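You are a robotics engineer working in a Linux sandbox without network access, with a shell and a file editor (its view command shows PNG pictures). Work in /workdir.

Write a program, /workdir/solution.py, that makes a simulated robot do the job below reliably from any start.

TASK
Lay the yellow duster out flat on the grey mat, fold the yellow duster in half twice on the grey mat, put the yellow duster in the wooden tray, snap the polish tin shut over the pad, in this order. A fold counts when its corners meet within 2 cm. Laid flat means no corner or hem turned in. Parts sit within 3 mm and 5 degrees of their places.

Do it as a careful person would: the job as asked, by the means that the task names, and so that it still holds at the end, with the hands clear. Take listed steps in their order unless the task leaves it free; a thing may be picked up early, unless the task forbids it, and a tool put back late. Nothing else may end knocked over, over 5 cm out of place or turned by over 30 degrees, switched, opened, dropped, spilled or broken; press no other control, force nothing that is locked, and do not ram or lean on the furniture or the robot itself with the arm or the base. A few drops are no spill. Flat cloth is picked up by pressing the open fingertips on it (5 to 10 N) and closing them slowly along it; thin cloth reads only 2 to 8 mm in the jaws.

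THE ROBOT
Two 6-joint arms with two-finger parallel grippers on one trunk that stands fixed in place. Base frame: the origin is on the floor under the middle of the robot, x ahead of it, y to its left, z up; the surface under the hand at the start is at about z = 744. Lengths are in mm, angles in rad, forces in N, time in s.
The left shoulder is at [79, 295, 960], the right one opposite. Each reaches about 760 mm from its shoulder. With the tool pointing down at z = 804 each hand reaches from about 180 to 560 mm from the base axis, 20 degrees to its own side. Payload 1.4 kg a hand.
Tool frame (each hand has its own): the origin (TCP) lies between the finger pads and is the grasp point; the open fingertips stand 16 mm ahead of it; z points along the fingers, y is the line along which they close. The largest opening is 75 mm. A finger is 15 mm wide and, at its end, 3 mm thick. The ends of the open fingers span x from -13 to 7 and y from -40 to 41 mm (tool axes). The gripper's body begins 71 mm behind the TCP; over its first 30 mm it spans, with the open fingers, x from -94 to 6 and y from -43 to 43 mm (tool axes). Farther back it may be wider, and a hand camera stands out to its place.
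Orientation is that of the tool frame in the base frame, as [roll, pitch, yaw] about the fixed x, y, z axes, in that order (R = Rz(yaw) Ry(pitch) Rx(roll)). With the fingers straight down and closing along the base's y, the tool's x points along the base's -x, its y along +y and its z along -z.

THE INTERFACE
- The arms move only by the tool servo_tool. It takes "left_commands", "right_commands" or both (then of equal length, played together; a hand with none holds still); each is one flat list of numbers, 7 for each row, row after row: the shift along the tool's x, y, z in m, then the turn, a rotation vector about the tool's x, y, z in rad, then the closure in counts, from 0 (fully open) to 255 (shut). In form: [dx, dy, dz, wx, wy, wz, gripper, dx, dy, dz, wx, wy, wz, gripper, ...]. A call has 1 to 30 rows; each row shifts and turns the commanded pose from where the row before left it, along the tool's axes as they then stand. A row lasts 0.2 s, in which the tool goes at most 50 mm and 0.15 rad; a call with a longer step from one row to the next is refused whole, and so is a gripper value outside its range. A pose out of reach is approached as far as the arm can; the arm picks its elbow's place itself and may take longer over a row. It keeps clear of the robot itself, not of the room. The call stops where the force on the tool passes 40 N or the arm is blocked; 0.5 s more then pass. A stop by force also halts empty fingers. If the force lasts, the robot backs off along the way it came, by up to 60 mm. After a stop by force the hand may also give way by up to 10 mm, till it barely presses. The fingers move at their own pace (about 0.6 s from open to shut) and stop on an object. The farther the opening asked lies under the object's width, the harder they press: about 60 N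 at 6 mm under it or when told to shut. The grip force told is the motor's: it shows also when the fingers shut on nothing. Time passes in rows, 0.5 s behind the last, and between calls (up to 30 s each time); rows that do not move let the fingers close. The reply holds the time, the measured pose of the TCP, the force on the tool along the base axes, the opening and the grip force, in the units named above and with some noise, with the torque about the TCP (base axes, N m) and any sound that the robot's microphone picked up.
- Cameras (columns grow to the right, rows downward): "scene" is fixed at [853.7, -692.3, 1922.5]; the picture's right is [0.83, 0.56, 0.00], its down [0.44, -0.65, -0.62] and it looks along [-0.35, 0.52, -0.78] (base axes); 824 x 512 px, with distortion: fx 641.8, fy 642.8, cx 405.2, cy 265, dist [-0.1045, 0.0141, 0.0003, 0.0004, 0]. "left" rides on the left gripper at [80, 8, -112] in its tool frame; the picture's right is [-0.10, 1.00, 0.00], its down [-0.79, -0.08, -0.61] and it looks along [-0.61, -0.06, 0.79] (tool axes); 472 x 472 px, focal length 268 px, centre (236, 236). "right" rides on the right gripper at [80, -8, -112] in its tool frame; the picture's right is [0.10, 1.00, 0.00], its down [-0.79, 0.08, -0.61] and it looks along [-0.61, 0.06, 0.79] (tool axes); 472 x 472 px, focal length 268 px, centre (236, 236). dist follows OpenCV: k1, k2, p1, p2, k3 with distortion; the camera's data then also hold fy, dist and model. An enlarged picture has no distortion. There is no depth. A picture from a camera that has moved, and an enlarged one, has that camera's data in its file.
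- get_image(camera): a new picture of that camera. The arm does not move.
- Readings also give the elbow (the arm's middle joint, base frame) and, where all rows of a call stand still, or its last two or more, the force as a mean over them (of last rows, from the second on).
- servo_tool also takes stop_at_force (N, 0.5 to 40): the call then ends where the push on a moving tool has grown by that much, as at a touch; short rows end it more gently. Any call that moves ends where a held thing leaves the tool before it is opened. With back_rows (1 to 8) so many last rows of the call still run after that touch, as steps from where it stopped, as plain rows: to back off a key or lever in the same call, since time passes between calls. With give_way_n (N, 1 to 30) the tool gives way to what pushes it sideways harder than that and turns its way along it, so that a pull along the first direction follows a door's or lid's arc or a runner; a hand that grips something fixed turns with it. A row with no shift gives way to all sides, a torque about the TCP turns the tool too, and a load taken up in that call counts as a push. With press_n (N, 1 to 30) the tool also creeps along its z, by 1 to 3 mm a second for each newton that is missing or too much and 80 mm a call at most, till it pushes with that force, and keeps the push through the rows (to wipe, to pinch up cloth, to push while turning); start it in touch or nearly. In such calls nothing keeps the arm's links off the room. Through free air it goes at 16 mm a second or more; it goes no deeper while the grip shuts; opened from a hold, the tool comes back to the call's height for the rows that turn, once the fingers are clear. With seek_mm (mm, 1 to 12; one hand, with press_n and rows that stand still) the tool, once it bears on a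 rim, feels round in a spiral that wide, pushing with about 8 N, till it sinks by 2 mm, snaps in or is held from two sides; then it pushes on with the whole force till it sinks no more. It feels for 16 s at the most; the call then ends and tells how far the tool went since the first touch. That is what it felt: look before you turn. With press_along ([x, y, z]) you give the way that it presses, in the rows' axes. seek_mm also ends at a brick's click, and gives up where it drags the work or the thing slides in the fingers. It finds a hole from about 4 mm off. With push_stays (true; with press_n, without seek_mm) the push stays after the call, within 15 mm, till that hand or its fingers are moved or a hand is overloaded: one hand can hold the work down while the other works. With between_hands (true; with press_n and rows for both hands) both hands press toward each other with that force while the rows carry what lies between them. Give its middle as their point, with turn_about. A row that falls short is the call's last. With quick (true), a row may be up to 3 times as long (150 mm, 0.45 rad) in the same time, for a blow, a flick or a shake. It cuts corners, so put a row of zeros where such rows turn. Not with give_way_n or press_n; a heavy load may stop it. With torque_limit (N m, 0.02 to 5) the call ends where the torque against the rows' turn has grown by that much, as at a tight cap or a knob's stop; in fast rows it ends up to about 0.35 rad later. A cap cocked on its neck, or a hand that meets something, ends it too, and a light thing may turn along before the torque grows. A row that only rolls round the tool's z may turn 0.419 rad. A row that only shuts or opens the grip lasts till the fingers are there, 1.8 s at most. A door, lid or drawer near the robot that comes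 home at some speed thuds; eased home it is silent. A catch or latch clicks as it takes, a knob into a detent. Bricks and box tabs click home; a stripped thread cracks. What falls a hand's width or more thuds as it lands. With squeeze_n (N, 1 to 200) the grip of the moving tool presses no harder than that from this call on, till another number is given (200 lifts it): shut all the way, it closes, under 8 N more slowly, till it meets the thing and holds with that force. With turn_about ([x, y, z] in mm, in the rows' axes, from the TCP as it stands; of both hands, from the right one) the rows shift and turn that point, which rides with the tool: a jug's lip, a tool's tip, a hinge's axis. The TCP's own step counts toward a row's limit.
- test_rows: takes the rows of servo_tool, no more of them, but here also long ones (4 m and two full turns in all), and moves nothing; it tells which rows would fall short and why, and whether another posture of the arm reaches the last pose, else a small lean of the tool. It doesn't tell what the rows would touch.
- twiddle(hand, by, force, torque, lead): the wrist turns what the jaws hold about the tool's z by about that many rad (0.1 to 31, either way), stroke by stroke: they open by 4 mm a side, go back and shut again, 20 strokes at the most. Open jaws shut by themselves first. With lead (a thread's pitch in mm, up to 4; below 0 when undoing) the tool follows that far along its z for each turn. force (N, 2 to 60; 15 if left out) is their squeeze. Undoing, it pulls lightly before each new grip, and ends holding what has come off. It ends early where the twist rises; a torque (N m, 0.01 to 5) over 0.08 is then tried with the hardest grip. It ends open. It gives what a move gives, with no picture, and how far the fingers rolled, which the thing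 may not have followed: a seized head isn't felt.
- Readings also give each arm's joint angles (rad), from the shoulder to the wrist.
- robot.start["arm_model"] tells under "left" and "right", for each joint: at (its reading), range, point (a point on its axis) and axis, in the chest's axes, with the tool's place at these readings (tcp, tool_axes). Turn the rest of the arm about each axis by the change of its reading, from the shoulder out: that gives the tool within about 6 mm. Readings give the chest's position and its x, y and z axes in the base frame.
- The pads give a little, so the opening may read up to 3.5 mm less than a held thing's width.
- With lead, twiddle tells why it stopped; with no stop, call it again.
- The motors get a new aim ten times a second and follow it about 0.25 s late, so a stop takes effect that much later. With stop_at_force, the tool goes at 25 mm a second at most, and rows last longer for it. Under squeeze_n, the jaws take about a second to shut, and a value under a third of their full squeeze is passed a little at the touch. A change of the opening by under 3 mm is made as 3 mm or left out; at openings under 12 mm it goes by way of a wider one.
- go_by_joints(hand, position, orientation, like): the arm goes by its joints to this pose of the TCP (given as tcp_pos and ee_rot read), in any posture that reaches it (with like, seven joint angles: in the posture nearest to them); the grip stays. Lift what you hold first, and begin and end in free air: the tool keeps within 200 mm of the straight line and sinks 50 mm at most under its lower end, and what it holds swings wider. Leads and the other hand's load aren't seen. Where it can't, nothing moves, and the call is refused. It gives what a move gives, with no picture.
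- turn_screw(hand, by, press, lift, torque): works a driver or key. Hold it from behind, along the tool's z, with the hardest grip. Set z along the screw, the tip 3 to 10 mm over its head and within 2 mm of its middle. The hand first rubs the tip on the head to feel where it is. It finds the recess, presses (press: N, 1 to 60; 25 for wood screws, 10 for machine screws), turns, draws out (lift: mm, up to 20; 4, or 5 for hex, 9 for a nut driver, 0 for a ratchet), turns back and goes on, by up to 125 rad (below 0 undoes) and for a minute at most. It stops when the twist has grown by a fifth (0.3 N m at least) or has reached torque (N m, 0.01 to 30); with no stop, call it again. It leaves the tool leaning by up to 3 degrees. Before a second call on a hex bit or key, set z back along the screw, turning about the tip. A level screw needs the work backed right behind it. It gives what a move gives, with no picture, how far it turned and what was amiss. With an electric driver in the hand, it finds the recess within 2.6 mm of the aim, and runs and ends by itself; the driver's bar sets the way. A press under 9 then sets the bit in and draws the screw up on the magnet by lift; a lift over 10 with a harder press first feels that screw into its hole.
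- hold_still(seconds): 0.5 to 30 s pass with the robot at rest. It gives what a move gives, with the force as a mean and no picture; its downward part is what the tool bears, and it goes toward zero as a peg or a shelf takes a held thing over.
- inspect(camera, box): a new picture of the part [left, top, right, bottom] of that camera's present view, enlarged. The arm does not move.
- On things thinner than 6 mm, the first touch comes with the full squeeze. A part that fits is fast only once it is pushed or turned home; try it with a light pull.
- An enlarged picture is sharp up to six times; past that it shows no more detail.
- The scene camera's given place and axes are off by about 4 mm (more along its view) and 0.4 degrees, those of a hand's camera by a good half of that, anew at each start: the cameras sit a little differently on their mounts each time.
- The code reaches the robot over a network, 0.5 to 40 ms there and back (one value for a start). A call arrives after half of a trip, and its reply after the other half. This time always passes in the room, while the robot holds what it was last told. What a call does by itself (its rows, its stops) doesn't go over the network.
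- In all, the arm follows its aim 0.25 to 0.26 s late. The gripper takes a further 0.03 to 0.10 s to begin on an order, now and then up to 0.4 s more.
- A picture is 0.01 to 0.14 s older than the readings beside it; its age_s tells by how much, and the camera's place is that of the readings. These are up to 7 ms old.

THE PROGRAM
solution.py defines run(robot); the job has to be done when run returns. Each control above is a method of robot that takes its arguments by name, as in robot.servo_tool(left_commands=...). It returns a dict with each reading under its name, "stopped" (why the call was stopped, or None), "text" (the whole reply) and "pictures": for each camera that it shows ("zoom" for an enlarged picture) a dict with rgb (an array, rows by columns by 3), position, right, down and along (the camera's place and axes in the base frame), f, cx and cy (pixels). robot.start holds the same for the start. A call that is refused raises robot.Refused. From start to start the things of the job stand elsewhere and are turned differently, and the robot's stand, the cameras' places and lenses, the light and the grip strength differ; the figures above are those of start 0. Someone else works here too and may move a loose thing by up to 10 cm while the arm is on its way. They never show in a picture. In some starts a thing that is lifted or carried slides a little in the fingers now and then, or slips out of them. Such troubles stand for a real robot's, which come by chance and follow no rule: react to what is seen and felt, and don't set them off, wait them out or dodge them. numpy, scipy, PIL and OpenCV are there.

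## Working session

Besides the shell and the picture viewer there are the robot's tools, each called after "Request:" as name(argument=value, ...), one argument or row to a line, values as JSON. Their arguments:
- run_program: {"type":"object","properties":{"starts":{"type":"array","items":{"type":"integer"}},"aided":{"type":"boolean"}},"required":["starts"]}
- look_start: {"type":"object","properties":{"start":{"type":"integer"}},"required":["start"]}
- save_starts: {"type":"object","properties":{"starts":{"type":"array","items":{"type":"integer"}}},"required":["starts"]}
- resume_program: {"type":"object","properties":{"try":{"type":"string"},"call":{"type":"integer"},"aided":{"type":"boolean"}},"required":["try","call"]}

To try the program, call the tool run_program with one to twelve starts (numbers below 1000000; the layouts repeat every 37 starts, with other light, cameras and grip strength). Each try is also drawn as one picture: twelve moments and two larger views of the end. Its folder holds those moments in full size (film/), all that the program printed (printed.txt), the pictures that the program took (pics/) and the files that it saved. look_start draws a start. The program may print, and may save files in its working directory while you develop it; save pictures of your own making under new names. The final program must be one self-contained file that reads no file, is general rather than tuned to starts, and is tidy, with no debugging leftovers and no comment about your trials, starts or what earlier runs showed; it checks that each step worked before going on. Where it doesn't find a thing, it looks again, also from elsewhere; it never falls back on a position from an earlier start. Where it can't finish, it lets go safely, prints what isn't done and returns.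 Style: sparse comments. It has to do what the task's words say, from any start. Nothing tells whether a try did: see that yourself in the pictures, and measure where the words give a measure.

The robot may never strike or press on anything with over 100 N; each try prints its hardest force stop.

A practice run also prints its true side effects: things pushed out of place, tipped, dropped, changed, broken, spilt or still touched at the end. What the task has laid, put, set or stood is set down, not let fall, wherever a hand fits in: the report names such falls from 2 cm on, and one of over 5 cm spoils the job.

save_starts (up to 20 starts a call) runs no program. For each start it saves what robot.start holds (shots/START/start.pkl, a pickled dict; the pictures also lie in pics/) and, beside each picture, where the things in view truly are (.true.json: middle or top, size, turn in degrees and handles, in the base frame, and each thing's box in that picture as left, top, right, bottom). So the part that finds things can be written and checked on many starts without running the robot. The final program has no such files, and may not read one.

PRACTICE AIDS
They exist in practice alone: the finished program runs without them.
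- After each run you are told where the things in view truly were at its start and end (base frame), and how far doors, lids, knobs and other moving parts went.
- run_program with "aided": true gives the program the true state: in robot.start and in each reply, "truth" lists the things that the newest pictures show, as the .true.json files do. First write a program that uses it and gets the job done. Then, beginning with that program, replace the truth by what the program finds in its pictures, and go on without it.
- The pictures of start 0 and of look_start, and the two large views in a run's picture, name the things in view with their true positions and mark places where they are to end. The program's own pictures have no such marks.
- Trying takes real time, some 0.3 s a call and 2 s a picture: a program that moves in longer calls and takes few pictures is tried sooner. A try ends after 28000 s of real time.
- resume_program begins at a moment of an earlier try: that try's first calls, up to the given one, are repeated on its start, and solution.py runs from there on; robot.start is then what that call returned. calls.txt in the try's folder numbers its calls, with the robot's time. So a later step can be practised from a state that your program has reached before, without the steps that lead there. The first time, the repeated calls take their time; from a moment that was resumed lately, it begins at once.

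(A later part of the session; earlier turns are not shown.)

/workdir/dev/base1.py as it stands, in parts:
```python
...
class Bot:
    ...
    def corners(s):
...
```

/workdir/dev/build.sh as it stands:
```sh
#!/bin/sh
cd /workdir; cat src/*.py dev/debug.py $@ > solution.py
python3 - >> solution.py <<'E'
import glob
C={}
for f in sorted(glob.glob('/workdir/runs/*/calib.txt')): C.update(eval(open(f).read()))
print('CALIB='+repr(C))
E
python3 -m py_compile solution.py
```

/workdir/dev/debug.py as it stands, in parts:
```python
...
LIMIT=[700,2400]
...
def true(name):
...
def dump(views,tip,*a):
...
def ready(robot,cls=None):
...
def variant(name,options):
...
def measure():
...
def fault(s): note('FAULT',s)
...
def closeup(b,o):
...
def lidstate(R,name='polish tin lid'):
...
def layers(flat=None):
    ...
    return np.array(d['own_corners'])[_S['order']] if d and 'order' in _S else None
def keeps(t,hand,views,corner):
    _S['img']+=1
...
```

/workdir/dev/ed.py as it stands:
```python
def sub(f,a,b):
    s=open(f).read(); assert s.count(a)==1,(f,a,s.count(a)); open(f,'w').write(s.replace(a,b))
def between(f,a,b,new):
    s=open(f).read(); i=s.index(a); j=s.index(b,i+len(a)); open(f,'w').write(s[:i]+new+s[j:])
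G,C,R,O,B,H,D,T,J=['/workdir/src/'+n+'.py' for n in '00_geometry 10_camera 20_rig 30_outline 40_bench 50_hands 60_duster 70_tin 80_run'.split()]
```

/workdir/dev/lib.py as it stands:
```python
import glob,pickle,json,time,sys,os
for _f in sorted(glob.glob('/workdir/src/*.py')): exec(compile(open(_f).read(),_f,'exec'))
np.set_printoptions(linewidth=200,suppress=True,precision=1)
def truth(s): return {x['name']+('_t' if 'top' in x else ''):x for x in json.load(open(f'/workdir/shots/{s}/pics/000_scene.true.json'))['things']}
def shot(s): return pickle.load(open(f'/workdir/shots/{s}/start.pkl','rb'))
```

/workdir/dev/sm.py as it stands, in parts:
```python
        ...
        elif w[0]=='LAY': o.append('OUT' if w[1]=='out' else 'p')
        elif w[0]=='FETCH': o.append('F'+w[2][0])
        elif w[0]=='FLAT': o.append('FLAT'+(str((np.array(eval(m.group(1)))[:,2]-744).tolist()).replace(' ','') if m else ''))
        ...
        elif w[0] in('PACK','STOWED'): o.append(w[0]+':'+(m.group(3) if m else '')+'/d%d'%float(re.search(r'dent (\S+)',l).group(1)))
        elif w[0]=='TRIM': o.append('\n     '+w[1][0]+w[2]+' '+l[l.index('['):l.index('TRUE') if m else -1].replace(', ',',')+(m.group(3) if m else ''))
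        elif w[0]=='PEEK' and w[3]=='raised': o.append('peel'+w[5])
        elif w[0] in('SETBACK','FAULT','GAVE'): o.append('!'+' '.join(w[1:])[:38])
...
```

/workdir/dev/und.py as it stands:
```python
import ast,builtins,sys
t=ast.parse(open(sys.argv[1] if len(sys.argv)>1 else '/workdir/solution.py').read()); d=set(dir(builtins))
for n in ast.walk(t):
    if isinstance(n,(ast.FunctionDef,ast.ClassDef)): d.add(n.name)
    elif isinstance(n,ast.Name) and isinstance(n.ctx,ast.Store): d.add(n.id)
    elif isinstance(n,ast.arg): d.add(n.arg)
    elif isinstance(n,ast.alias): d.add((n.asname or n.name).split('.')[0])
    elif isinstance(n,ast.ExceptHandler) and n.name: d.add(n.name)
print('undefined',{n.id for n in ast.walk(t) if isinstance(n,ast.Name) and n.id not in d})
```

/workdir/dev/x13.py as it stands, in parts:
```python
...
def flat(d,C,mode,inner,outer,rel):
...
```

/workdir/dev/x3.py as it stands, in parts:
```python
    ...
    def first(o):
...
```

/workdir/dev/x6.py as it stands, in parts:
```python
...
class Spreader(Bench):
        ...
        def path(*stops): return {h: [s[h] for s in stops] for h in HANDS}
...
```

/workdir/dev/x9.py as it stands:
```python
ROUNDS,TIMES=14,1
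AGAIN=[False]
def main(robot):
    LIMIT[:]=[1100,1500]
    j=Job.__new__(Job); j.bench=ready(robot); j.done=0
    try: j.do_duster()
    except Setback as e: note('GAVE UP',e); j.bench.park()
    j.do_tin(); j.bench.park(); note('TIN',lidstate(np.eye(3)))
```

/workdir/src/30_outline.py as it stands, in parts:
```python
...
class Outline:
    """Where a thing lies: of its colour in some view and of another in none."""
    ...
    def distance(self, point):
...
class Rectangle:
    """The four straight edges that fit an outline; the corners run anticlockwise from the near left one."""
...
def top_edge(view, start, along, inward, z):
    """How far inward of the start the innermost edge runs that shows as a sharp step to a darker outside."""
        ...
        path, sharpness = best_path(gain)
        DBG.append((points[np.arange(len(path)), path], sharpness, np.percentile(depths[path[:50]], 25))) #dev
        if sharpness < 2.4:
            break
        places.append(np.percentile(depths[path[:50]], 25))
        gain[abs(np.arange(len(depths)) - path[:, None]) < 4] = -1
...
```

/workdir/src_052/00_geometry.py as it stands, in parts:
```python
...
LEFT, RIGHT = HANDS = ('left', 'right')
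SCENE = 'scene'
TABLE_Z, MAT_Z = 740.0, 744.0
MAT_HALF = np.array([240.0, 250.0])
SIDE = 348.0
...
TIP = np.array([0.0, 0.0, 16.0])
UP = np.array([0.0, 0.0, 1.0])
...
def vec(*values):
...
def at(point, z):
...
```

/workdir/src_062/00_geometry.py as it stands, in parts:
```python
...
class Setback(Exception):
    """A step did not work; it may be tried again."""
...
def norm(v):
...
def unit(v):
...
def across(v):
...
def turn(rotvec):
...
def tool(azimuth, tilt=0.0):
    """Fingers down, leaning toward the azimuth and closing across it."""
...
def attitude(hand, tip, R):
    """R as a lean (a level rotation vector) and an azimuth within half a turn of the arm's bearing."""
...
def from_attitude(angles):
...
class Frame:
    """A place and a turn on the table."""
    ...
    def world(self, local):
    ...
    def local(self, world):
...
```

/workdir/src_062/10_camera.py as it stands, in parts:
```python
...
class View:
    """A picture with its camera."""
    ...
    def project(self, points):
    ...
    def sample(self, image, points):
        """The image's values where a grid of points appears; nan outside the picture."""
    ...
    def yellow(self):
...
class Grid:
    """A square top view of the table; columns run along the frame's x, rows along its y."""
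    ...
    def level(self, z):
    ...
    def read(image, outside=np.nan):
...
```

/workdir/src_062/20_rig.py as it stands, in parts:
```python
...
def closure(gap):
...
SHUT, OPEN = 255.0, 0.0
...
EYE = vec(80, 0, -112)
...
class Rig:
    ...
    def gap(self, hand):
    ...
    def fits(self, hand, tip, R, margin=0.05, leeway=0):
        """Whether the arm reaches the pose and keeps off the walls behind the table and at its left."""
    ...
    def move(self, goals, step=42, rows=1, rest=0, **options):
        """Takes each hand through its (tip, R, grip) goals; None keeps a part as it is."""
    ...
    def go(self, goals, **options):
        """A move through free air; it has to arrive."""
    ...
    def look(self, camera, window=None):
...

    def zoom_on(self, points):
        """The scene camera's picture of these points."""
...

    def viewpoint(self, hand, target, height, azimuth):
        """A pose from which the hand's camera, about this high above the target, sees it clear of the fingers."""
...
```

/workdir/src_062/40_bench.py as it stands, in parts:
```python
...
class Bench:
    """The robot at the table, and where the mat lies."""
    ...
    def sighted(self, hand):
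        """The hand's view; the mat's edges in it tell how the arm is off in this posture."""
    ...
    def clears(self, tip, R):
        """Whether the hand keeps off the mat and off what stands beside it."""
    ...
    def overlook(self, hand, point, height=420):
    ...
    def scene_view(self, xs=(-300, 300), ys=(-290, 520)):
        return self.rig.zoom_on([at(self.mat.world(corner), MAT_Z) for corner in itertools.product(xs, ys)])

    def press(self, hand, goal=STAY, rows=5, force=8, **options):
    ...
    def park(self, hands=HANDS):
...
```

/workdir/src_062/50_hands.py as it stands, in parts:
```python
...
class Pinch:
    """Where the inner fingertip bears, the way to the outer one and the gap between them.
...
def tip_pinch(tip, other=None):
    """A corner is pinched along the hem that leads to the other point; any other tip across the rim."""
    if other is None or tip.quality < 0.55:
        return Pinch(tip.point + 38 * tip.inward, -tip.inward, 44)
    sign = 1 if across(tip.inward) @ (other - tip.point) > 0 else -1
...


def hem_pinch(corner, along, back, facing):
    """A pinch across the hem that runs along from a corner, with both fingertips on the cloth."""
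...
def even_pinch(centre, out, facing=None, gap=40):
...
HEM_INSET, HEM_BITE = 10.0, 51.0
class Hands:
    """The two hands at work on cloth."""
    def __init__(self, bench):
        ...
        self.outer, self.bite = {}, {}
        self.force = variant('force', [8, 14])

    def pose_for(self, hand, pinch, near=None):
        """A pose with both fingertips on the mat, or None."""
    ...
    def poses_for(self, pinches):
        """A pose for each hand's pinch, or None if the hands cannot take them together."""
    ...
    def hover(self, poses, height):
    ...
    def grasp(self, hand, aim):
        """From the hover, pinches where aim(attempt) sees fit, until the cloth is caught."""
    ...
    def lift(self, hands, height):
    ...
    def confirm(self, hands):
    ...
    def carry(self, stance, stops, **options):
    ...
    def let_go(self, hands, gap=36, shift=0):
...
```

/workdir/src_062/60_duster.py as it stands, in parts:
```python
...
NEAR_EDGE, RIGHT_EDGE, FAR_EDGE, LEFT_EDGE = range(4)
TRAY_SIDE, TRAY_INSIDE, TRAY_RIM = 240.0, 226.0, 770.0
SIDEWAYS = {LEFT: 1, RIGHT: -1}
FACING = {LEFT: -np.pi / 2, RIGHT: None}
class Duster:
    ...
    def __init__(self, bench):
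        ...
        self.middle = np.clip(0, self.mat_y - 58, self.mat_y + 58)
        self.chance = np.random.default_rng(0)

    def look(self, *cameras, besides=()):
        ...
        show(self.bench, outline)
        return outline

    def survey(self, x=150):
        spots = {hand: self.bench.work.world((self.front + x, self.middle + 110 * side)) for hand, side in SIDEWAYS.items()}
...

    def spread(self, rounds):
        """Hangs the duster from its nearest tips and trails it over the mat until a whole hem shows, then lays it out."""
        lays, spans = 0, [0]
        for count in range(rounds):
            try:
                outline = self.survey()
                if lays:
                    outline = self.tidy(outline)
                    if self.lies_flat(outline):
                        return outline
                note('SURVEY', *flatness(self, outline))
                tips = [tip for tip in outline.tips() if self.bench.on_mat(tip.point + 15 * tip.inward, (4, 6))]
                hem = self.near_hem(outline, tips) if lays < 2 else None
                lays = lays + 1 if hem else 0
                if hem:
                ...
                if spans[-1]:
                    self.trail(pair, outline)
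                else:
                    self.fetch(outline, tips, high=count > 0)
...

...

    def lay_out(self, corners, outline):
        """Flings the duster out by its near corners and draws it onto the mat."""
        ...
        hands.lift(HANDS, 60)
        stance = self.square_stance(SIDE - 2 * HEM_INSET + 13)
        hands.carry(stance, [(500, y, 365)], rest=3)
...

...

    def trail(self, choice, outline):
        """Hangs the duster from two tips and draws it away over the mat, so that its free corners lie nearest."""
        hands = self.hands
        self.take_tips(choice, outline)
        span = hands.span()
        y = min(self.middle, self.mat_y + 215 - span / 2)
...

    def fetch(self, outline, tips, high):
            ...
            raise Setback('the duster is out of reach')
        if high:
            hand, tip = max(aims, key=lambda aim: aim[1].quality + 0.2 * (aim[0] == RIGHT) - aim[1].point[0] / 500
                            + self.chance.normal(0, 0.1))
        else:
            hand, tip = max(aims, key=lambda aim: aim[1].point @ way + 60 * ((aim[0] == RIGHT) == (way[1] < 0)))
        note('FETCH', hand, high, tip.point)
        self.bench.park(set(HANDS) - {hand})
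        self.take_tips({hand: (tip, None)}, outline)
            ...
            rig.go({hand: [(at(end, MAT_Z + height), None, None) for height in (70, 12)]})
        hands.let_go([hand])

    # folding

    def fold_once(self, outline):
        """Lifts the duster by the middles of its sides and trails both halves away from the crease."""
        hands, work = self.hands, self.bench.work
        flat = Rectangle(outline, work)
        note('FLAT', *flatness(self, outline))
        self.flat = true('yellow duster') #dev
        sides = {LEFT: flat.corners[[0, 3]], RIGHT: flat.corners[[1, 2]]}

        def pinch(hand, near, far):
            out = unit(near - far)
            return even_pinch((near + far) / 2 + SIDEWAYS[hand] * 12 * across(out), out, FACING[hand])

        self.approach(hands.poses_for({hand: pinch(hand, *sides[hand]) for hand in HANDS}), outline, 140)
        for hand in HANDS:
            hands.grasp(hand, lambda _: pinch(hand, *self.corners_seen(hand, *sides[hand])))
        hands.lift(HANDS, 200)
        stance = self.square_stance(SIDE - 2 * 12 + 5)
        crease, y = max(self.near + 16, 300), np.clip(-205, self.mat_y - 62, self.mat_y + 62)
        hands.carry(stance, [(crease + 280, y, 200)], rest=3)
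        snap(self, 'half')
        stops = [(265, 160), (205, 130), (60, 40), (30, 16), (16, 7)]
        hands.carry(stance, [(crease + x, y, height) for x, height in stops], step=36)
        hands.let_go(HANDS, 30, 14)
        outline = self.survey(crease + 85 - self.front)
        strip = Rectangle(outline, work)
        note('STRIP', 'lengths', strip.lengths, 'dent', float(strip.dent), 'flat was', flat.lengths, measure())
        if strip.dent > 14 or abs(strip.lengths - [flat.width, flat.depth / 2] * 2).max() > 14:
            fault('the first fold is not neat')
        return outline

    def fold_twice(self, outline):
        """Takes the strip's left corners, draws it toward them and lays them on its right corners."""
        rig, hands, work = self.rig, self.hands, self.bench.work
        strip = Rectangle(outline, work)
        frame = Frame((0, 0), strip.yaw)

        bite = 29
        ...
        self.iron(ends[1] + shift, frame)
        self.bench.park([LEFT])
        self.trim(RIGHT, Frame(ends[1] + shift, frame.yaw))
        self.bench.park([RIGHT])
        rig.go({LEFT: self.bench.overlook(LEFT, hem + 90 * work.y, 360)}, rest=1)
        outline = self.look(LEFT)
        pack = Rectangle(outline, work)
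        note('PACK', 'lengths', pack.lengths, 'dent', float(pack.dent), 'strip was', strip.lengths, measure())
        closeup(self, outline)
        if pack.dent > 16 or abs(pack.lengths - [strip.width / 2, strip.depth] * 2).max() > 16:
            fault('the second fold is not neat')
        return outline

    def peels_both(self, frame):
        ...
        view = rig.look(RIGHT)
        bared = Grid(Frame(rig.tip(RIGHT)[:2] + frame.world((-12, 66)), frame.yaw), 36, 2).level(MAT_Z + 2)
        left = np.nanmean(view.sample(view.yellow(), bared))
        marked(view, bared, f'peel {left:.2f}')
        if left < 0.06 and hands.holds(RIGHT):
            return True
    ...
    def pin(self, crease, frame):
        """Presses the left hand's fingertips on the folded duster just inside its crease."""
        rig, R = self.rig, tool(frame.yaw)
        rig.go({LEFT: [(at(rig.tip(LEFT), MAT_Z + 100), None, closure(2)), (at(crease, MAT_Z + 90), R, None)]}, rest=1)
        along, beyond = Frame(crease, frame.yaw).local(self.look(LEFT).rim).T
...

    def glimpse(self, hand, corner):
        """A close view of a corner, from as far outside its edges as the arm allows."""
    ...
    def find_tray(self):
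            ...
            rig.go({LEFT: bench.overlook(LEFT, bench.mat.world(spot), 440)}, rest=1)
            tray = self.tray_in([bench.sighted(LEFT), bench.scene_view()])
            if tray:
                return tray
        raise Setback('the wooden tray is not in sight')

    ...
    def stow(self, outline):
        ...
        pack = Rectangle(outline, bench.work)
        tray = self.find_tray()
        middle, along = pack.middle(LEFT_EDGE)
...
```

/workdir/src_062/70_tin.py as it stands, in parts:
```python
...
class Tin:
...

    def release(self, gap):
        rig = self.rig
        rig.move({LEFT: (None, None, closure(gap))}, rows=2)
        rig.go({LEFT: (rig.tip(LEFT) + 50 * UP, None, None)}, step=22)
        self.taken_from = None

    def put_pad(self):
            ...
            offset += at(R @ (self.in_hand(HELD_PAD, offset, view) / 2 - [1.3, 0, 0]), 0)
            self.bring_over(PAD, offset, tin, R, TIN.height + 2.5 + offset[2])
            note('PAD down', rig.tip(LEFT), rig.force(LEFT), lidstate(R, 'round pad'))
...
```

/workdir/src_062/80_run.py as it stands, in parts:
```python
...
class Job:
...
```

View /workdir/view/a.jpg

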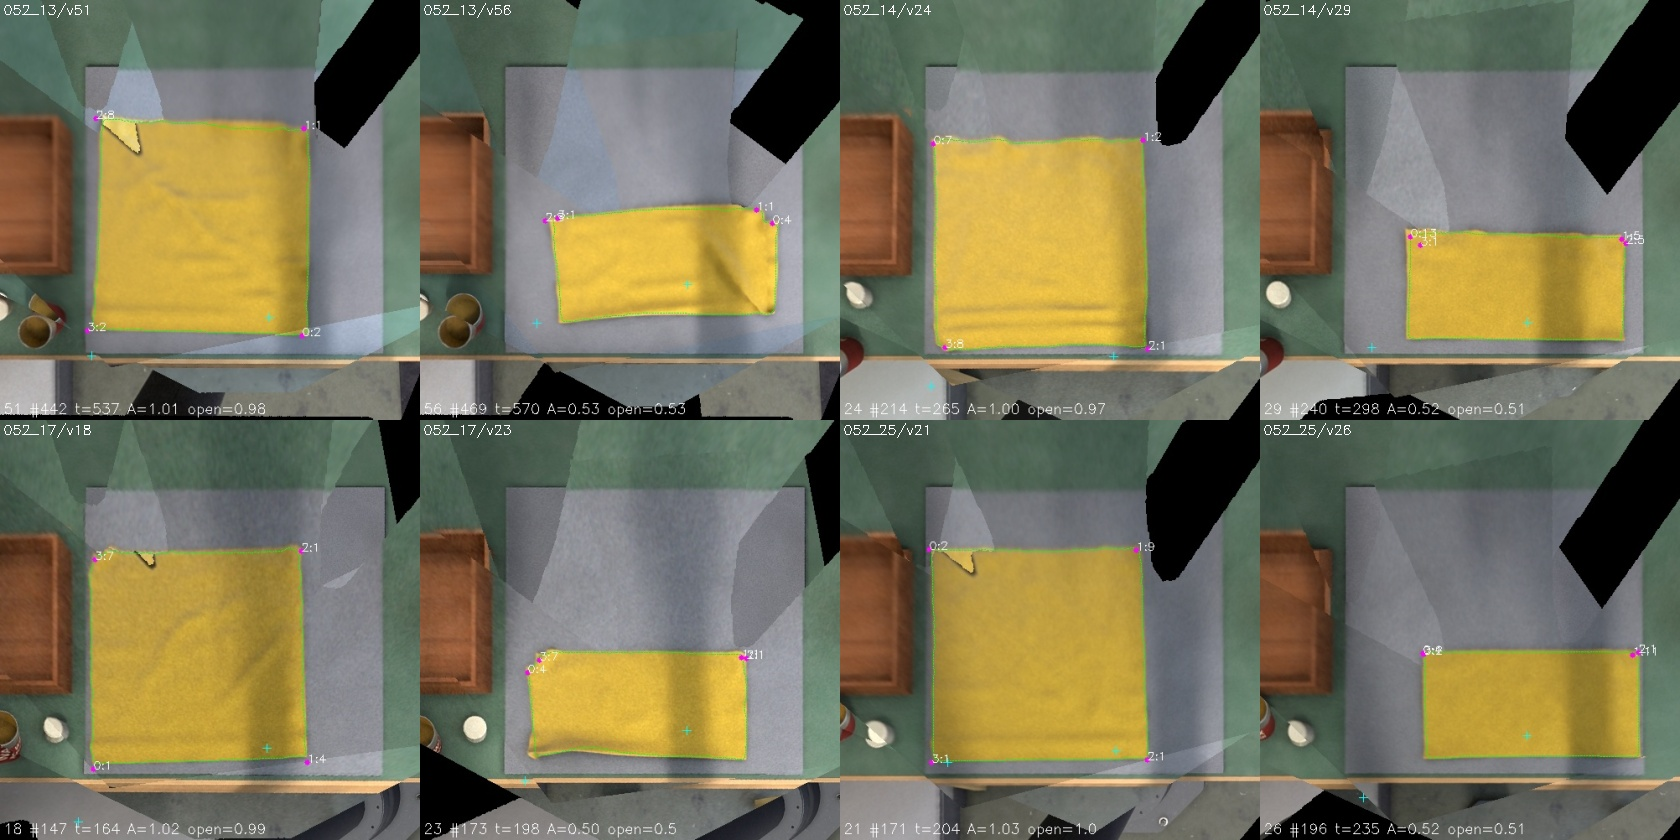

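```bash
cd /workdir; cat > /tmp/e2.py <<'E'
import sys; sys.path.insert(0,'dev')
from ed import *
sub(O,"np.percentile(depths[path[:50]], 25))) #dev","np.percentile(depths[path[:60]], 10))) #dev")
sub(O,"places.append(np.percentile(depths[path[:50]], 25))","places.append(np.percentile(depths[path[:60]], 10))")

sub(R,"""    def viewpoint(self, hand, target, height, azimuth):""","""    def window(self, view, points):
        \"\"\"The part of the view that holds these points.\"\"\"
        pixels, size = view.project(points), view.rgb.shape[1::-1]
        low, high = np.clip(pixels.min(0), 0, np.subtract(size, 60)), np.clip(pixels.max(0), 60, size)
        return [*low, *np.maximum(high, low + 60)]

    def viewpoint(self, hand, target, height, azimuth):""")
between(R,"    def zoom_on(self, points):","    def window(","""    def zoom_on(self, points): #dev
        return self.look(SCENE, self.window(self.scene, points)) #dev
 #dev
""")
sub(B,"""        return self.rig.zoom_on([at(self.mat.world(corner), MAT_Z) for corner in itertools.product(xs, ys)])
""","""        corners = [at(self.mat.world(corner), MAT_Z) for corner in itertools.product(xs, ys)]
        return self.rig.look(SCENE, self.rig.window(self.rig.scene, corners))

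    def peering(self, hand, frame, target):
        \"\"\"A pose for a close, slanting view of the target from the frame's right and, if possible, its far side.\"\"\"
        for ahead, azimuth, aside in itertools.product(np.arange(-0.4, 0.9, 0.15), (1.9, 1.55, 1.2, 0.85), (0, -0.25, 0.25)):
            R, sight = tool(frame.yaw + azimuth), unit(at(ahead * frame.x + 0.55 * frame.y, -1))
            seen = R @ unit(vec(-0.22, aside, 1))
            R = turn(unit(np.cross(seen, sight)) * np.arccos(seen @ sight)) @ R
            tip = target - 235 * sight - R @ (EYE - TIP)
            if self.rig.fits(hand, tip, R, 0.08) and self.clears(tip, R):
                note('PEERING', hand, float(ahead), azimuth, aside)
                return tip, R, OPEN
        raise Setback('the arm cannot look there')
""")

sub(H,"""    if other is None or tip.quality < 0.55:
        return Pinch(tip.point + 38 * tip.inward, -tip.inward, 44)""","""    if other is None or tip.quality < 0.55:
        return Pinch(tip.point + 38 * tip.inward, -tip.inward, 44)""")

sub(D,"TRAY_SIDE, TRAY_INSIDE, TRAY_RIM = 240.0, 226.0, 770.0","""TRAY_SIDE, TRAY_INSIDE, TRAY_RIM = 240.0, 226.0, 770.0
PACK_Z = MAT_Z + 8""")
between(D,"    def spread(self, rounds):","                if lays:","""    def spread(self, rounds):
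        \"\"\"Hangs the duster from its nearest tips and trails it over the mat until a whole hem shows, then lays it out.\"\"\"
        lays, spans = 0, [0]
        for count in range(rounds):
            try:
                outline = self.survey()
                if self.bench.mat.local(outline.centre)[1] > MAT_HALF[1] + 25:
                    self.retrieve(outline)
                    continue
                if self.folded:
                    self.folded = False
                    self.unfold(outline)
                    continue
""")
sub(D,"""        self.chance = np.random.default_rng(0)
""","""        self.chance, self.folded = np.random.default_rng(0), False
""")
between(D,"    def lay_out(self, corners, outline):","        stance = self.square_stance(SIDE - 2 * HEM_INSET","""    def take_hem(self, corners, outline, near=True):
        \"\"\"Pinches the top layer's near or far hem at each hand's corner.\"\"\"
        hands, along = self.hands, unit(corners[RIGHT] - corners[LEFT])
        edges = {hand: np.array([side * along, across(along if near else -along)]) for hand, side in SIDEWAYS.items()}

        def pinch(hand, outline):
            return hem_pinch(outline.corner(corners[hand], edges[hand]), *edges[hand], FACING[hand])

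        self.approach(hands.poses_for({hand: pinch(hand, outline) for hand in HANDS}), outline)
        for hand in HANDS:
            hands.grasp(hand, lambda _: pinch(hand, self.look(hand)))
        hands.lift(HANDS, 60)

    def lay_out(self, corners, outline):
        \"\"\"Flings the duster out by its near corners and draws it onto the mat.\"\"\"
        hands, front, y = self.hands, self.front, self.middle
        note('LAY out')
        self.take_hem(corners, outline)
""")
sub(D,"""                    self.trail(pair, outline)
""","""                    self.take_tips(pair, outline)
                    self.trail()
""")
sub(D,"""    def trail(self, choice, outline):
        \"\"\"Hangs the duster from two tips and draws it away over the mat, so that its free corners lie nearest.\"\"\"
        hands = self.hands
        self.take_tips(choice, outline)
""","""    def trail(self):
        \"\"\"Hangs the duster from both hands and draws it away over the mat, so that its free corners lie nearest.\"\"\"
        hands = self.hands
""")
between(D,"        if high:\n            x, side = max(self.front + 50","        hands.let_go([hand])\n\n    # folding","""        if high:
            return self.hang(hand)
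        end = self.bench.mat.local(rig.tip(hand)[:2] + goal - outline.centre + 80 * way)
        end = self.bench.mat.world(np.clip(end, -190, 190))
        end[0] = np.clip(end[0], 340, 580)
        rig.go({hand: [(at(end, MAT_Z + height), None, None) for height in (70, 12)]})
""")
sub(D,"""        hands.let_go([hand])

    # folding""","""        hands.let_go([hand])

    def hang(self, hand):
        \"\"\"Hangs the duster from one hand and trails it across the mat.\"\"\"
        x, side = max(self.front + 50, 350), -SIDEWAYS[hand]
        stops = [(x + 60, 0, 400), (x, 150, 400), (x + 50, -40, 200), (x + 130, -190, 70), (x + 140, -200, 12)]
        self.hands.carry({hand: (vec(0, 0), tool(0))}, [(x, self.mat_y + side * y, height) for x, y, height in stops])
        self.hands.let_go([hand])

    def unfold(self, outline):
        \"\"\"Opens a fold that went wrong, by its top layer.\"\"\"
        shape = Rectangle(outline, self.bench.work)
        note('UNFOLD', shape.lengths, float(shape.dent))
        if shape.width > SIDE - 30 and shape.dent < 40:
            self.take_hem({LEFT: shape.corners[3], RIGHT: shape.corners[2]}, outline, near=False)
            return self.trail()
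        corner = min(outline.rim, key=lambda point: norm(point - shape.corners[2]))
        self.take_top(RIGHT, even_pinch(corner + 50 * unit(outline.centre - corner), shape.inward(2)[1]), outline)
        self.hang(RIGHT)

    def take_top(self, hand, pinch, outline):
        self.bench.park(set(HANDS) - {hand})
        self.approach(self.hands.poses_for({hand: pinch}), outline, 90)
        self.hands.grasp(hand, lambda _: pinch)
        self.hands.lift([hand], 70)

    def retrieve(self, outline):
        \"\"\"Lifts the duster out of the tray by its top layer and trails it onto the mat.\"\"\"
        work, (tray, _) = self.bench.work, self.find_tray()
        points = outline.points[::7]
        room = np.minimum([outline.distance(point) for point in points], abs(abs(tray.local(points)).max(1) - TRAY_INSIDE / 2))
        spot = min(points[room > min(room.max(), 50) - 5], key=lambda point: point @ (work.y - work.x / 2))
        note('RETRIEVE', spot, float(room.max()))
        self.take_top(LEFT, even_pinch(spot, work.y), outline)
        (x, y), near = work.local(spot), max(self.front, 330) + 110
        stops = [(x, y - 20, 200), (near, y - 70, 420), (near, self.mat_y + 130, 420), (near, self.mat_y + 90, 200),
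                 (near, self.mat_y - 40, 70), (near, self.mat_y - 50, 14)]
        self.hands.carry({LEFT: (vec(0, 0), tool(work.yaw))}, stops)
        self.hands.let_go([LEFT])
        self.folded = False

    # folding""")
sub(D,"""        hands.let_go(HANDS, 30, 14)
""","""        hands.let_go(HANDS, 30, 14)
        self.folded = True
""")
sub(D,"fault('the first fold is not neat')","raise Setback('the first fold is not neat')")
sub(D,"""        self.flat = true('yellow duster') #dev
""","""        self.flat = true('yellow duster') #dev
        corner_shots(self, flat.corners, 'flat') #dev
""")
sub(D,"""        note('STRIP', """,""" 
        corner_shots(self, strip.corners[2:], 'strip') #dev
        note('STRIP', """[2:])
between(D,"        self.bench.park([LEFT])\n        self.trim(RIGHT","        return outline\n\n    def peels_both","""        self.bench.park([LEFT])
        self.size = vec(strip.width / 2, strip.depth)
        self.trim(RIGHT, ends[1] + shift, frame, 13)
        self.bench.park([RIGHT])
        rig.go({LEFT: self.bench.overlook(LEFT, hem + 90 * work.y, 360)}, rest=1)
        outline = self.look(LEFT)
        pack = Rectangle(outline, work)
        note('PACK', 'lengths', pack.lengths, 'dent', float(pack.dent), 'strip was', strip.lengths, measure())
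        closeup(self, outline)
        if pack.dent > 16 or abs(pack.lengths - [*self.size] * 2).max() > 18:
            raise Setback('the second fold is not neat')
""")
sub(D,"frame.world((-12, 66)), frame.yaw), 36, 2)","frame.world((5, 55)), frame.yaw), 18, 2)")
sub(D,"if left < 0.06 and","if left < 0.15 and")
sub(D,"rig, R = self.rig, tool(frame.yaw)\n","rig, R = self.rig, from_attitude(at(-0.15 * frame.x, frame.yaw))\n")
s=open(D).read(); i=s.index("    def glimpse(self, hand, corner):")
open(D,'w').write(s[:i]+'''    def glimpse(self, hand, corner, frame):
        """Where the lower layers' corner and the top one's lie, from the outline's corner; nan where it is covered."""
        rig, inward = self.rig, np.array([-frame.x, frame.y])
        pose = self.bench.peering(hand, frame, at(corner + (20, 15) @ inward, PACK_Z))
        rig.go({hand: [(at(rig.tip(hand), max(rig.tip(hand)[2], pose[0][2])), None, None), pose]}, rest=1)
        view = self.bench.sighted(hand)
        outline = Outline(self.bench.mat, [view], z=PACK_Z - 2)
        corner = outline.corner(outline.corner(corner, inward, 40), inward)
        around = [at(corner + spot @ inward, PACK_Z) for spot in itertools.product((-20, 70), repeat=2)]
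        close = rig.look(hand, rig.window(view, around))
        DBG.clear() #dev
        y = top_edge(close, corner + 6 * inward[0], *inward, PACK_Z)
        x = top_edge(close, corner + (y + 5) * inward[1], *inward[::-1], PACK_Z)
        keeps(self, hand, [view, close], Frame(corner, frame.yaw), (x, y))
        return corner, vec(x, y), far_edge(close, corner + 4 * inward[1], inward[0], PACK_Z - 3) if y > 9 else 0

    def trim(self, hand, corner, frame, slack):
        """Tugs the top layer until its corner lies on the others."""
        inward = np.array([-frame.x, frame.y])
        for tugs in range(4):
            corner, top, bared = self.glimpse(hand, corner, frame)
            offset = top - (bared, min(top[1], 4))
            L = layers() #dev
            note('TRIM', hand, tugs, *([] if L is None else (L[1:] - L[0]).round().astype(int).tolist()), 'top', top, 'bared', float(bared), 'corner', corner, measure())
            if norm(offset) < slack or tugs == 3:
                break
            self.tug(hand, corner, inward, top, -offset @ inward)
        if norm(offset) > 15:
            raise Setback('the corners do not meet')

    def tug(self, hand, corner, inward, top, shift):
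        """Pinches the top layer, whose corner lies so far inward of the outline's, and shifts it."""
        rig, hands = self.rig, self.hands

        def pinch(corner):
            return Pinch(corner + (top + (35, 41)) @ inward, -inward[1], 28, play=0.3)

        poses = hands.poses_for({hand: pinch(corner)})
        if not poses:
            raise Setback('the duster is out of reach')
        hands.hover(poses, 70)
        hands.grasp(hand, lambda _: pinch(self.look(hand).corner(corner, inward)))
        start = rig.tip(hand)
        rig.go({hand: [(start + at(share * shift, height), None, None) for share, height in ((0, 18), (1, 18), (1, 4))]}, step=12)
        note('TUG', shift, rig.tip(hand) - start, rig.gap(hand))
        hands.let_go([hand], 30, 14)

    # stowing

    def find_tray(self):
        """The tray's frame, and its frame as the scene camera alone shows it."""
        bench, rig = self.bench, self.rig
        for spot in ((0, 400), (-60, 330), (40, 470)):
            rig.go({LEFT: bench.overlook(LEFT, bench.mat.world(spot), 440)}, rest=1)
            views = [bench.sighted(LEFT), bench.scene_view()]
            tray = self.tray_in(views)
            if tray:
                return tray, views
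        raise Setback('the wooden tray is not in sight')

    def tray_in(self, views):
        """The tray's frame, or None. The walls that face the last camera widen its outline."""
        try:
            outline = Outline(Frame(self.bench.mat.world((0, 300)), self.bench.mat.yaw), views, View.wooden, TRAY_RIM - 3, 3)
        except Setback:
            return None
        shape = Rectangle(outline, self.bench.work)
        tray, excess = Frame(shape.centre, shape.yaw), vec(shape.depth, shape.width) - TRAY_SIDE
        note('TRAY', shape.centre, shape.lengths, float(shape.dent), tray.world(-np.sign(tray.local(views[-1].position)) * excess / 2), (true('wooden tray') or {}).get('centre'))
        if shape.lengths.min() < TRAY_SIDE - 15 or excess.max() > 40 or shape.dent > 25:
            return None
        return Frame(tray.world(-np.sign(tray.local(views[-1].position)) * np.maximum(excess, 0) / 2 * (len(views) < 2)), tray.yaw)

    def stow(self, outline):
        """Takes the folded duster by its crease and trails it over the tray's rim."""
        rig, hands, bench = self.rig, self.hands, self.bench
        pack = Rectangle(outline, bench.work)
        tray, _ = self.find_tray()
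        middle, along = pack.middle(LEFT_EDGE)
        bite = 22
        pinch = Pinch(middle + bite * across(along), -across(along), bite + 11, thickness=5)
        self.approach(hands.poses_for({LEFT: pinch}), outline)
        hands.grasp(LEFT, lambda _: pinch)
        hands.lift([LEFT], 50)
        seen = self.tray_in([bench.scene_view()])
        if seen and norm(seen.origin - tray.origin) > 14:
            tray = seen
        lag = -tray.local(middle)[0]
        stops = [(0.2, -165, 55), (0.19, -120, 75), (0.12, -70, 72), (0.05, -10, 48), (0.02, 35, 28), (0, 106 - bite, 13)]
        rig.go({LEFT: [(at(tray.world((share * lag - 5, y)), MAT_Z + height), tool(tray.yaw), None)
                       for share, y, height in stops]}, step=30)
        hands.confirm([LEFT])
        hands.let_go([LEFT], 30, 8)
        pack = self.stowed(tray)
        self.trim(LEFT, pack.corners[2], Frame((0, 0), pack.yaw), 8)
        self.stowed(tray)

    def stowed(self, tray):
        """The folded duster's shape, which has to lie within the tray."""
        self.rig.go({LEFT: self.bench.overlook(LEFT, tray.origin, 380)}, rest=1)
        outline = self.look(LEFT)
        tray = self.tray_in(outline.views) or tray
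        pack = Rectangle(outline, tray)
        note('STOWED', 'lengths', pack.lengths, 'dent', float(pack.dent), 'reach', tray.local(outline.rim).min(0), tray.local(outline.rim).max(0), 'yaw', 57.3 * (pack.yaw - tray.yaw), 'size', self.size, measure())
        closeup(self, outline)
        if abs(tray.local(outline.rim)).max() > TRAY_SIDE / 2 + 3:
            raise Setback('the duster does not lie within the tray')
        if pack.dent > 20 or abs(pack.lengths - [*self.size] * 2).max() > 30:
            raise Setback('the duster has come out of its folds')
        return pack


''')
sub(D,"""        \"\"\"The tray's frame, and its frame as the scene camera alone shows it.\"\"\"
""","")
sub(D,"""            views = [bench.sighted(LEFT), bench.scene_view()]
            tray = self.tray_in(views)
            if tray:
                return tray, views
""","""            tray = self.tray_in([bench.sighted(LEFT), bench.scene_view()])
            if tray:
                return tray
""")
sub(D,"tray, _ = self.find_tray()","tray = self.find_tray()")
sub(D,"work, (tray, _) = self.bench.work, self.find_tray()","work, tray = self.bench.work, self.find_tray()")
sub(D,"self.chance, self.folded = np.random.default_rng(0), False","self.chance, self.folded, self.size = np.random.default_rng(0), False, None")
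s=open(O).read()
open(O,'w').write(s+'''def far_edge(view, start, inward, z):
    """How far inward of the start the duster begins."""
    depths = np.arange(-18, 40, 0.5)
    points = start + depths[:, None] * inward + np.arange(-1.5, 2)[:, None, None] * across(inward)
    bare = view.sample(~view.yellow(), np.dstack([points, np.full(points.shape[:2], z)])) > 0.5
    return depths[0] + 0.5 * np.median(bare.sum(1))


''')
sub(T,"TIN.height + 2.5 + offset[2]","TIN.height + 4.5 + offset[2]")
sub(T,"""        rig.move({LEFT: (None, None, closure(gap))}, rows=2)
        rig.go(""","""        rig.move({LEFT: (None, None, closure(gap))}, rows=2)
        if rig.gap(LEFT) < gap - 4:
            rig.move({LEFT: (None, None, closure(rig.gap(LEFT) - 4))}, rows=2)
        rig.go(""")
sub(T,"""    def release(self, gap):
""","""    def release(self, gap):
        \"\"\"Opens and rises; fingers that meet something as they open are eased first.\"\"\"
""")
sub(H,"self.force = variant('force', [8, 14])","self.force = 12")
f='/workdir/dev/debug.py'
s=open(f).read(); i=s.index('def keeps(')
open(f,'w').write(s[:i]+'''DBG=[]
def pack_view(v): return dict(rgb=v.rgb,position=v.position,axes=v.axes,focal=v.focal,centre=v.centre,dist=v.dist,hidden=v.hidden)
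def keeps(t,hand,views,K,top):
    _S['img']+=1; L=layers(); v=views[1]
    _p.dump(dict(hand=hand,L=L,corner=(K.origin,K.yaw),views=[pack_view(v) for v in views]),open(f"g{_S['img']:02d}.pkl",'wb'))
    grid=Grid(Frame(K.world((-30,25)),K.yaw),60,0.4); Lv=grid.level(PACK_Z)
    im=np.nan_to_num(np.dstack([v.sample(v.rgb[...,i],Lv) for i in (2,1,0)])); im=np.ascontiguousarray(np.clip(im*1.25,0,255).astype(np.uint8))
    px=lambda p:tuple(int(x) for x in (grid.frame.local(p)-grid.ticks[0])/grid.cell)
    for pts,s,p in DBG:
        for q in pts[::4]: cv2.circle(im,px(q),0,(0,0,255) if s>=2.4 else (255,0,0))
    cv2.circle(im,px(K.origin),3,(255,0,0),-1); cv2.circle(im,px(K.world((-top[0],top[1]))),3,(0,0,255),-1)
    im=np.ascontiguousarray(im[::-1]); cv2.putText(im,f'{-top[0]:.0f},{top[1]:.0f} '+(str((L[3]-L[:3]).round().astype(int)[:,:2].tolist()).replace(' ','') if L is not None else ''),(3,294),0,.4,(255,255,255),1)
    cv2.imwrite(f"g{_S['img']:02d}.jpg",im); note('GLIMPSE',_S['img'],*[f'{p:.0f}:{s:.1f}' for _,s,p in DBG])
def corner_shots(d,corners,tag):
    if not V.get('shots'): return
    vs=[d.rig.zoom_on([at(c+s,748) for s in itertools.product((-45,45),repeat=2)]) for c in corners]; _S['img']+=1
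    _p.dump(dict(tag=tag,corners=corners,truth=true('yellow duster'),views=[pack_view(v) for v in vs]),open(f"c{_S['img']:02d}.pkl",'wb'))
    cv2.imwrite(f"c{_S['img']:02d}.jpg",np.hstack([cv2.resize(v.rgb[...,::-1],(412,256)) for v in vs])); note('CORNERS',_S['img'],tag)
V={}
''')
open('/workdir/dev/x9.py','w').write('''ROUNDS,TIMES=14,6
V={'shots':1}
def main(robot):
    LIMIT[:]=[1800,1750]
    j=Job.__new__(Job); j.bench=ready(robot); j.done=0
    try: j.do_duster()
    except Setback as e: note('GAVE UP',e); j.bench.park()
    LIMIT[1]+=250
    j.do_tin(); j.bench.park(); note('TIN',lidstate(np.eye(3)))
''')
E
python3 /tmp/e2.py && sh dev/build.sh dev/x9.py && python3 dev/und.py; cat > dev/t35.py <<'E'
exec(open('dev/lib.py').read())
def note(*a): print(*[round(x,2) if isinstance(x,float) else x for x in a],end=' ')
class Rb: 
    start=shot(0)
for m in ((445,-225),(445,-125),(495,-75),(495,-175),(545,-225),(545,-125),(595,-225),(595,-125),(595,-75)):
    b=Bench(Rb()); b.rig.mat=b.mat=Frame(m,0); b.work=Frame((0,0),0); d=Duster.__new__(Duster); h=Hands(b)
    crease=max(m[0]-240+16,300); y=np.clip(-205,m[1]-62,m[1]+62); yr=min(m[1]+240,30)-175
    print(m,end=' ')
    for hand,c in ((RIGHT,vec(crease+180,yr)),(LEFT,vec(m[0]+15+90,m[1]+395-90))):
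        try: tip,R,_=b.peering(hand,b.work,at(c+[-20,15],752)); print(round(tip[2]-744),end=' ')
        except Setback: print('NONE',end=' ')
        p=h.pose_for(hand,Pinch(c+[-30,60],vec(0,-1),28,play=.3)); print('tug',p and np.degrees(attitude(hand,*p)).round(),end=' | ')
    P=h.poses_for({hand:hem_pinch(vec(crease+177,y+s*176),vec(0,-s),vec(-1,0),FACING[hand]) for hand,s in SIDEWAYS.items()})
    print('unfold',bool(P))
E
python3 dev/t35.py
```

```text
undefined set()
(445, -225) PEERING right -0.4 1.9 0.25 109 tug [ 0. -3.  0.] | PEERING left 0.2 1.55 0 112 tug [ 0. -6.  0.] | unfold True
(445, -125) PEERING right -0.4 1.9 0.25 109 tug [ 0. -3.  0.] | PEERING left 0.05 1.9 0.25 121 tug [ 0. -3. -0.] | unfold True
(495, -75) PEERING right -0.4 1.9 0.25 109 tug [ 0. -3.  0.] | PEERING left 0.05 1.9 0.25 121 tug [ 0. -9.  0.] | unfold True
(495, -175) PEERING right -0.4 1.9 0.25 109 tug [ 0. -3.  0.] | PEERING left 0.2 1.55 0.25 121 tug [  0. -11.  -0.] | unfold True
(545, -225) PEERING right -0.25 1.9 0 114 tug [ 0. -3. -0.] | PEERING left 0.5 1.9 0.25 119 tug [  0. -26.   0.] | unfold True
(545, -125) PEERING right -0.25 1.9 0 114 tug [ 0. -3. -0.] | PEERING left 0.2 1.9 0.25 122 tug [  0. -23.  -0.] | unfold True
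(595, -225) PEERING right -0.1 1.9 0 113 tug [ 0. -6. -0.] | PEERING left 0.5 1.9 0.25 119 tug None | unfold True
(595, -125) PEERING right -0.1 1.9 0 113 tug [ 0. -9.  0.] | PEERING left 0.35 1.9 0 104 tug [  0. -32.  -0.] | unfold True
(595, -75) PEERING right -0.1 1.9 0 113 tug [ 0. -9.  0.] | PEERING left 0.35 1.9 0 104 tug [  0. -32.  -0.] | unfold True
```

```bash
cd /workdir; cat > /tmp/e3.py <<'E'
import sys; sys.path.insert(0,'dev')
from ed import *
between(D,"        def pinch(corner):\n            return Pinch(corner + (top","        start = rig.tip(hand)\n        rig.go({hand: [(start + at(share","""        def pinch(corner):
            options = [Pinch(corner + (top + (inset, 41)) @ inward, -inward[1], 28, play=0.3) for inset in (35, 45, 55, 65)]
            return next((option for option in options if hands.pose_for(hand, option)), options[0])

        poses = hands.poses_for({hand: pinch(corner)})
        if not poses:
            raise Setback('the duster is out of reach')
        hands.hover(poses, 70)
        hands.grasp(hand, lambda _: pinch(self.look(hand).corner(corner, inward)))
""")
sub(D,"share * lag - 5","share * lag - 7")
f='/workdir/dev/sm.py'
sub(f,"""o.append('\\n     '+w[1][0]+w[2]+' '+l[l.index('['):l.index('TRUE') if m else -1].replace(', ',',')+(m.group(3) if m else ''))""","""o.append('\\n     '+w[1][0]+w[2]+' '+re.sub(' +',' ',l[l.index('['):l.index('corner')].replace(', ',','))+(m.group(3) if m else ''))""")
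sub(f,"""        elif w[0]=='FETCH'""","""        elif w[0] in('UNFOLD','RETRIEVE','TIN'): o.append(w[0])
        elif 'Watchdog' in l and 'raise' not in l or 'Error' in l or 'Refused' in l: o.append('!!'+l.strip()[-70:])
        elif w[0]=='FETCH'""")
E
python3 /tmp/e3.py && sh dev/build.sh dev/x9.py && python3 dev/und.py; sed -i 's/c+\[-30,60\]/c+[-55,60]/' dev/t35.py; python3 dev/t35.py | grep "^(595, -225"; grep -n "def zoom_on" -A3 src/20_rig.py; sed -n '/def fold_once/,/def fold_twice/p' src/60_duster.py | tail -12
cat > dev/x13.py <<'E'
def main(robot):
    LIMIT[:]=[400,900]
    b=ready(robot); rig=b.rig; d=Duster(b); hands=d.hands
    outline=d.look(LEFT)
    C=np.array(true('yellow duster')['own_corners']); i=int(C[:,2].argmin()); w=1 if C[(i+1)%4,2]<C[(i-1)%4,2] else -1
    _S['order']=[(i+w*k)%4 for k in range(4)]
    pack=Rectangle(outline,b.work); d.size=vec(pack.width,pack.depth); d.folded=True
    b.park([LEFT]); d.trim(RIGHT,pack.corners[2],Frame((0,0),pack.yaw),13); b.park([RIGHT])
    try: d.stow(outline)
    except Setback as e: note('SETBACK',e); hands.give_back()
    d.spread(3)
E
sh dev/build.sh dev/x13.py
```

```text
undefined set()
(595, -225) PEERING right -0.1 1.9 0 113 tug [ 0. -3. -0.] | PEERING left 0.5 1.9 0.25 119 tug [  0. -32.   0.] | unfold True
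177:    def zoom_on(self, points): #dev
178-        return self.look(SCENE, self.window(self.scene, points)) #dev
179- #dev
180-    def window(self, view, points):
        hands.carry(stance, [(crease + x, y, height) for x, height in stops], step=36)
        hands.let_go(HANDS, 30, 14)
        self.folded = True
        outline = self.survey(crease + 85 - self.front)
        strip = Rectangle(outline, work)
        corner_shots(self, strip.corners[2:], 'strip') #dev
        note('STRIP', 'lengths', strip.lengths, 'dent', float(strip.dent), 'flat was', flat.lengths, measure())
        if strip.dent > 14 or abs(strip.lengths - [flat.width, flat.depth / 2] * 2).max() > 14:
            raise Setback('the first fold is not neat')
        return outline

    def fold_twice(self, outline):
```

Request:
resume_program(
  try="052_start15",
  call=319,
  aided=true,
)

```text
start 15: the program ran to its end; ended at 622 s after 151 calls; force stops 0; side effects: none; picture: runs/063_start15/film.png
truly, at the start (base frame, mm): yellow duster middle [360.0, 55.0, 767.0], its own corners [[322.0, 95.0, 747.0], [271.0, 5.0, 756.0], [354.0, 44.0, 780.0], [456.0, 149.0, 754.0]], 23% lying open; grey mat top [495.0, -125.0, 744.0], turned -90.0 degrees; wooden tray top [510.0, 270.0, 746.0], turned -90.0 degrees; polish tin middle [332.0, 205.0, 763.0], turned 170.0 degrees; round pad middle [455.0, 428.0, 748.0], turned -88.0 degrees; polish tin lid middle [314.0, 307.0, 746.0], turned 12.0 degrees; wooden tray middle [510.0, 270.0, 755.0], turned -90.0 degrees
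truly, at the end (base frame, mm): yellow duster middle [537.0, -66.0, 749.0], its own corners [[614.0, 9.0, 750.0], [384.0, 81.0, 745.0], [380.0, -241.0, 745.0], [581.0, -187.0, 746.0]], 69% lying open; grey mat top [495.0, -125.0, 744.0], turned -90.0 degrees; polish tin middle [332.0, 205.0, 763.0], turned 170.0 degrees; round pad middle [455.0, 428.0, 748.0], turned -88.0 degrees; polish tin lid middle [314.0, 307.0, 746.0], turned 12.0 degrees; wooden tray middle [510.0, 270.0, 755.0], turned -90.0 degrees; chest cover board middle [345.0, -565.0, 757.0], turned -90.0 degrees
<run_path>.Setback: the duster does not lie flat
```

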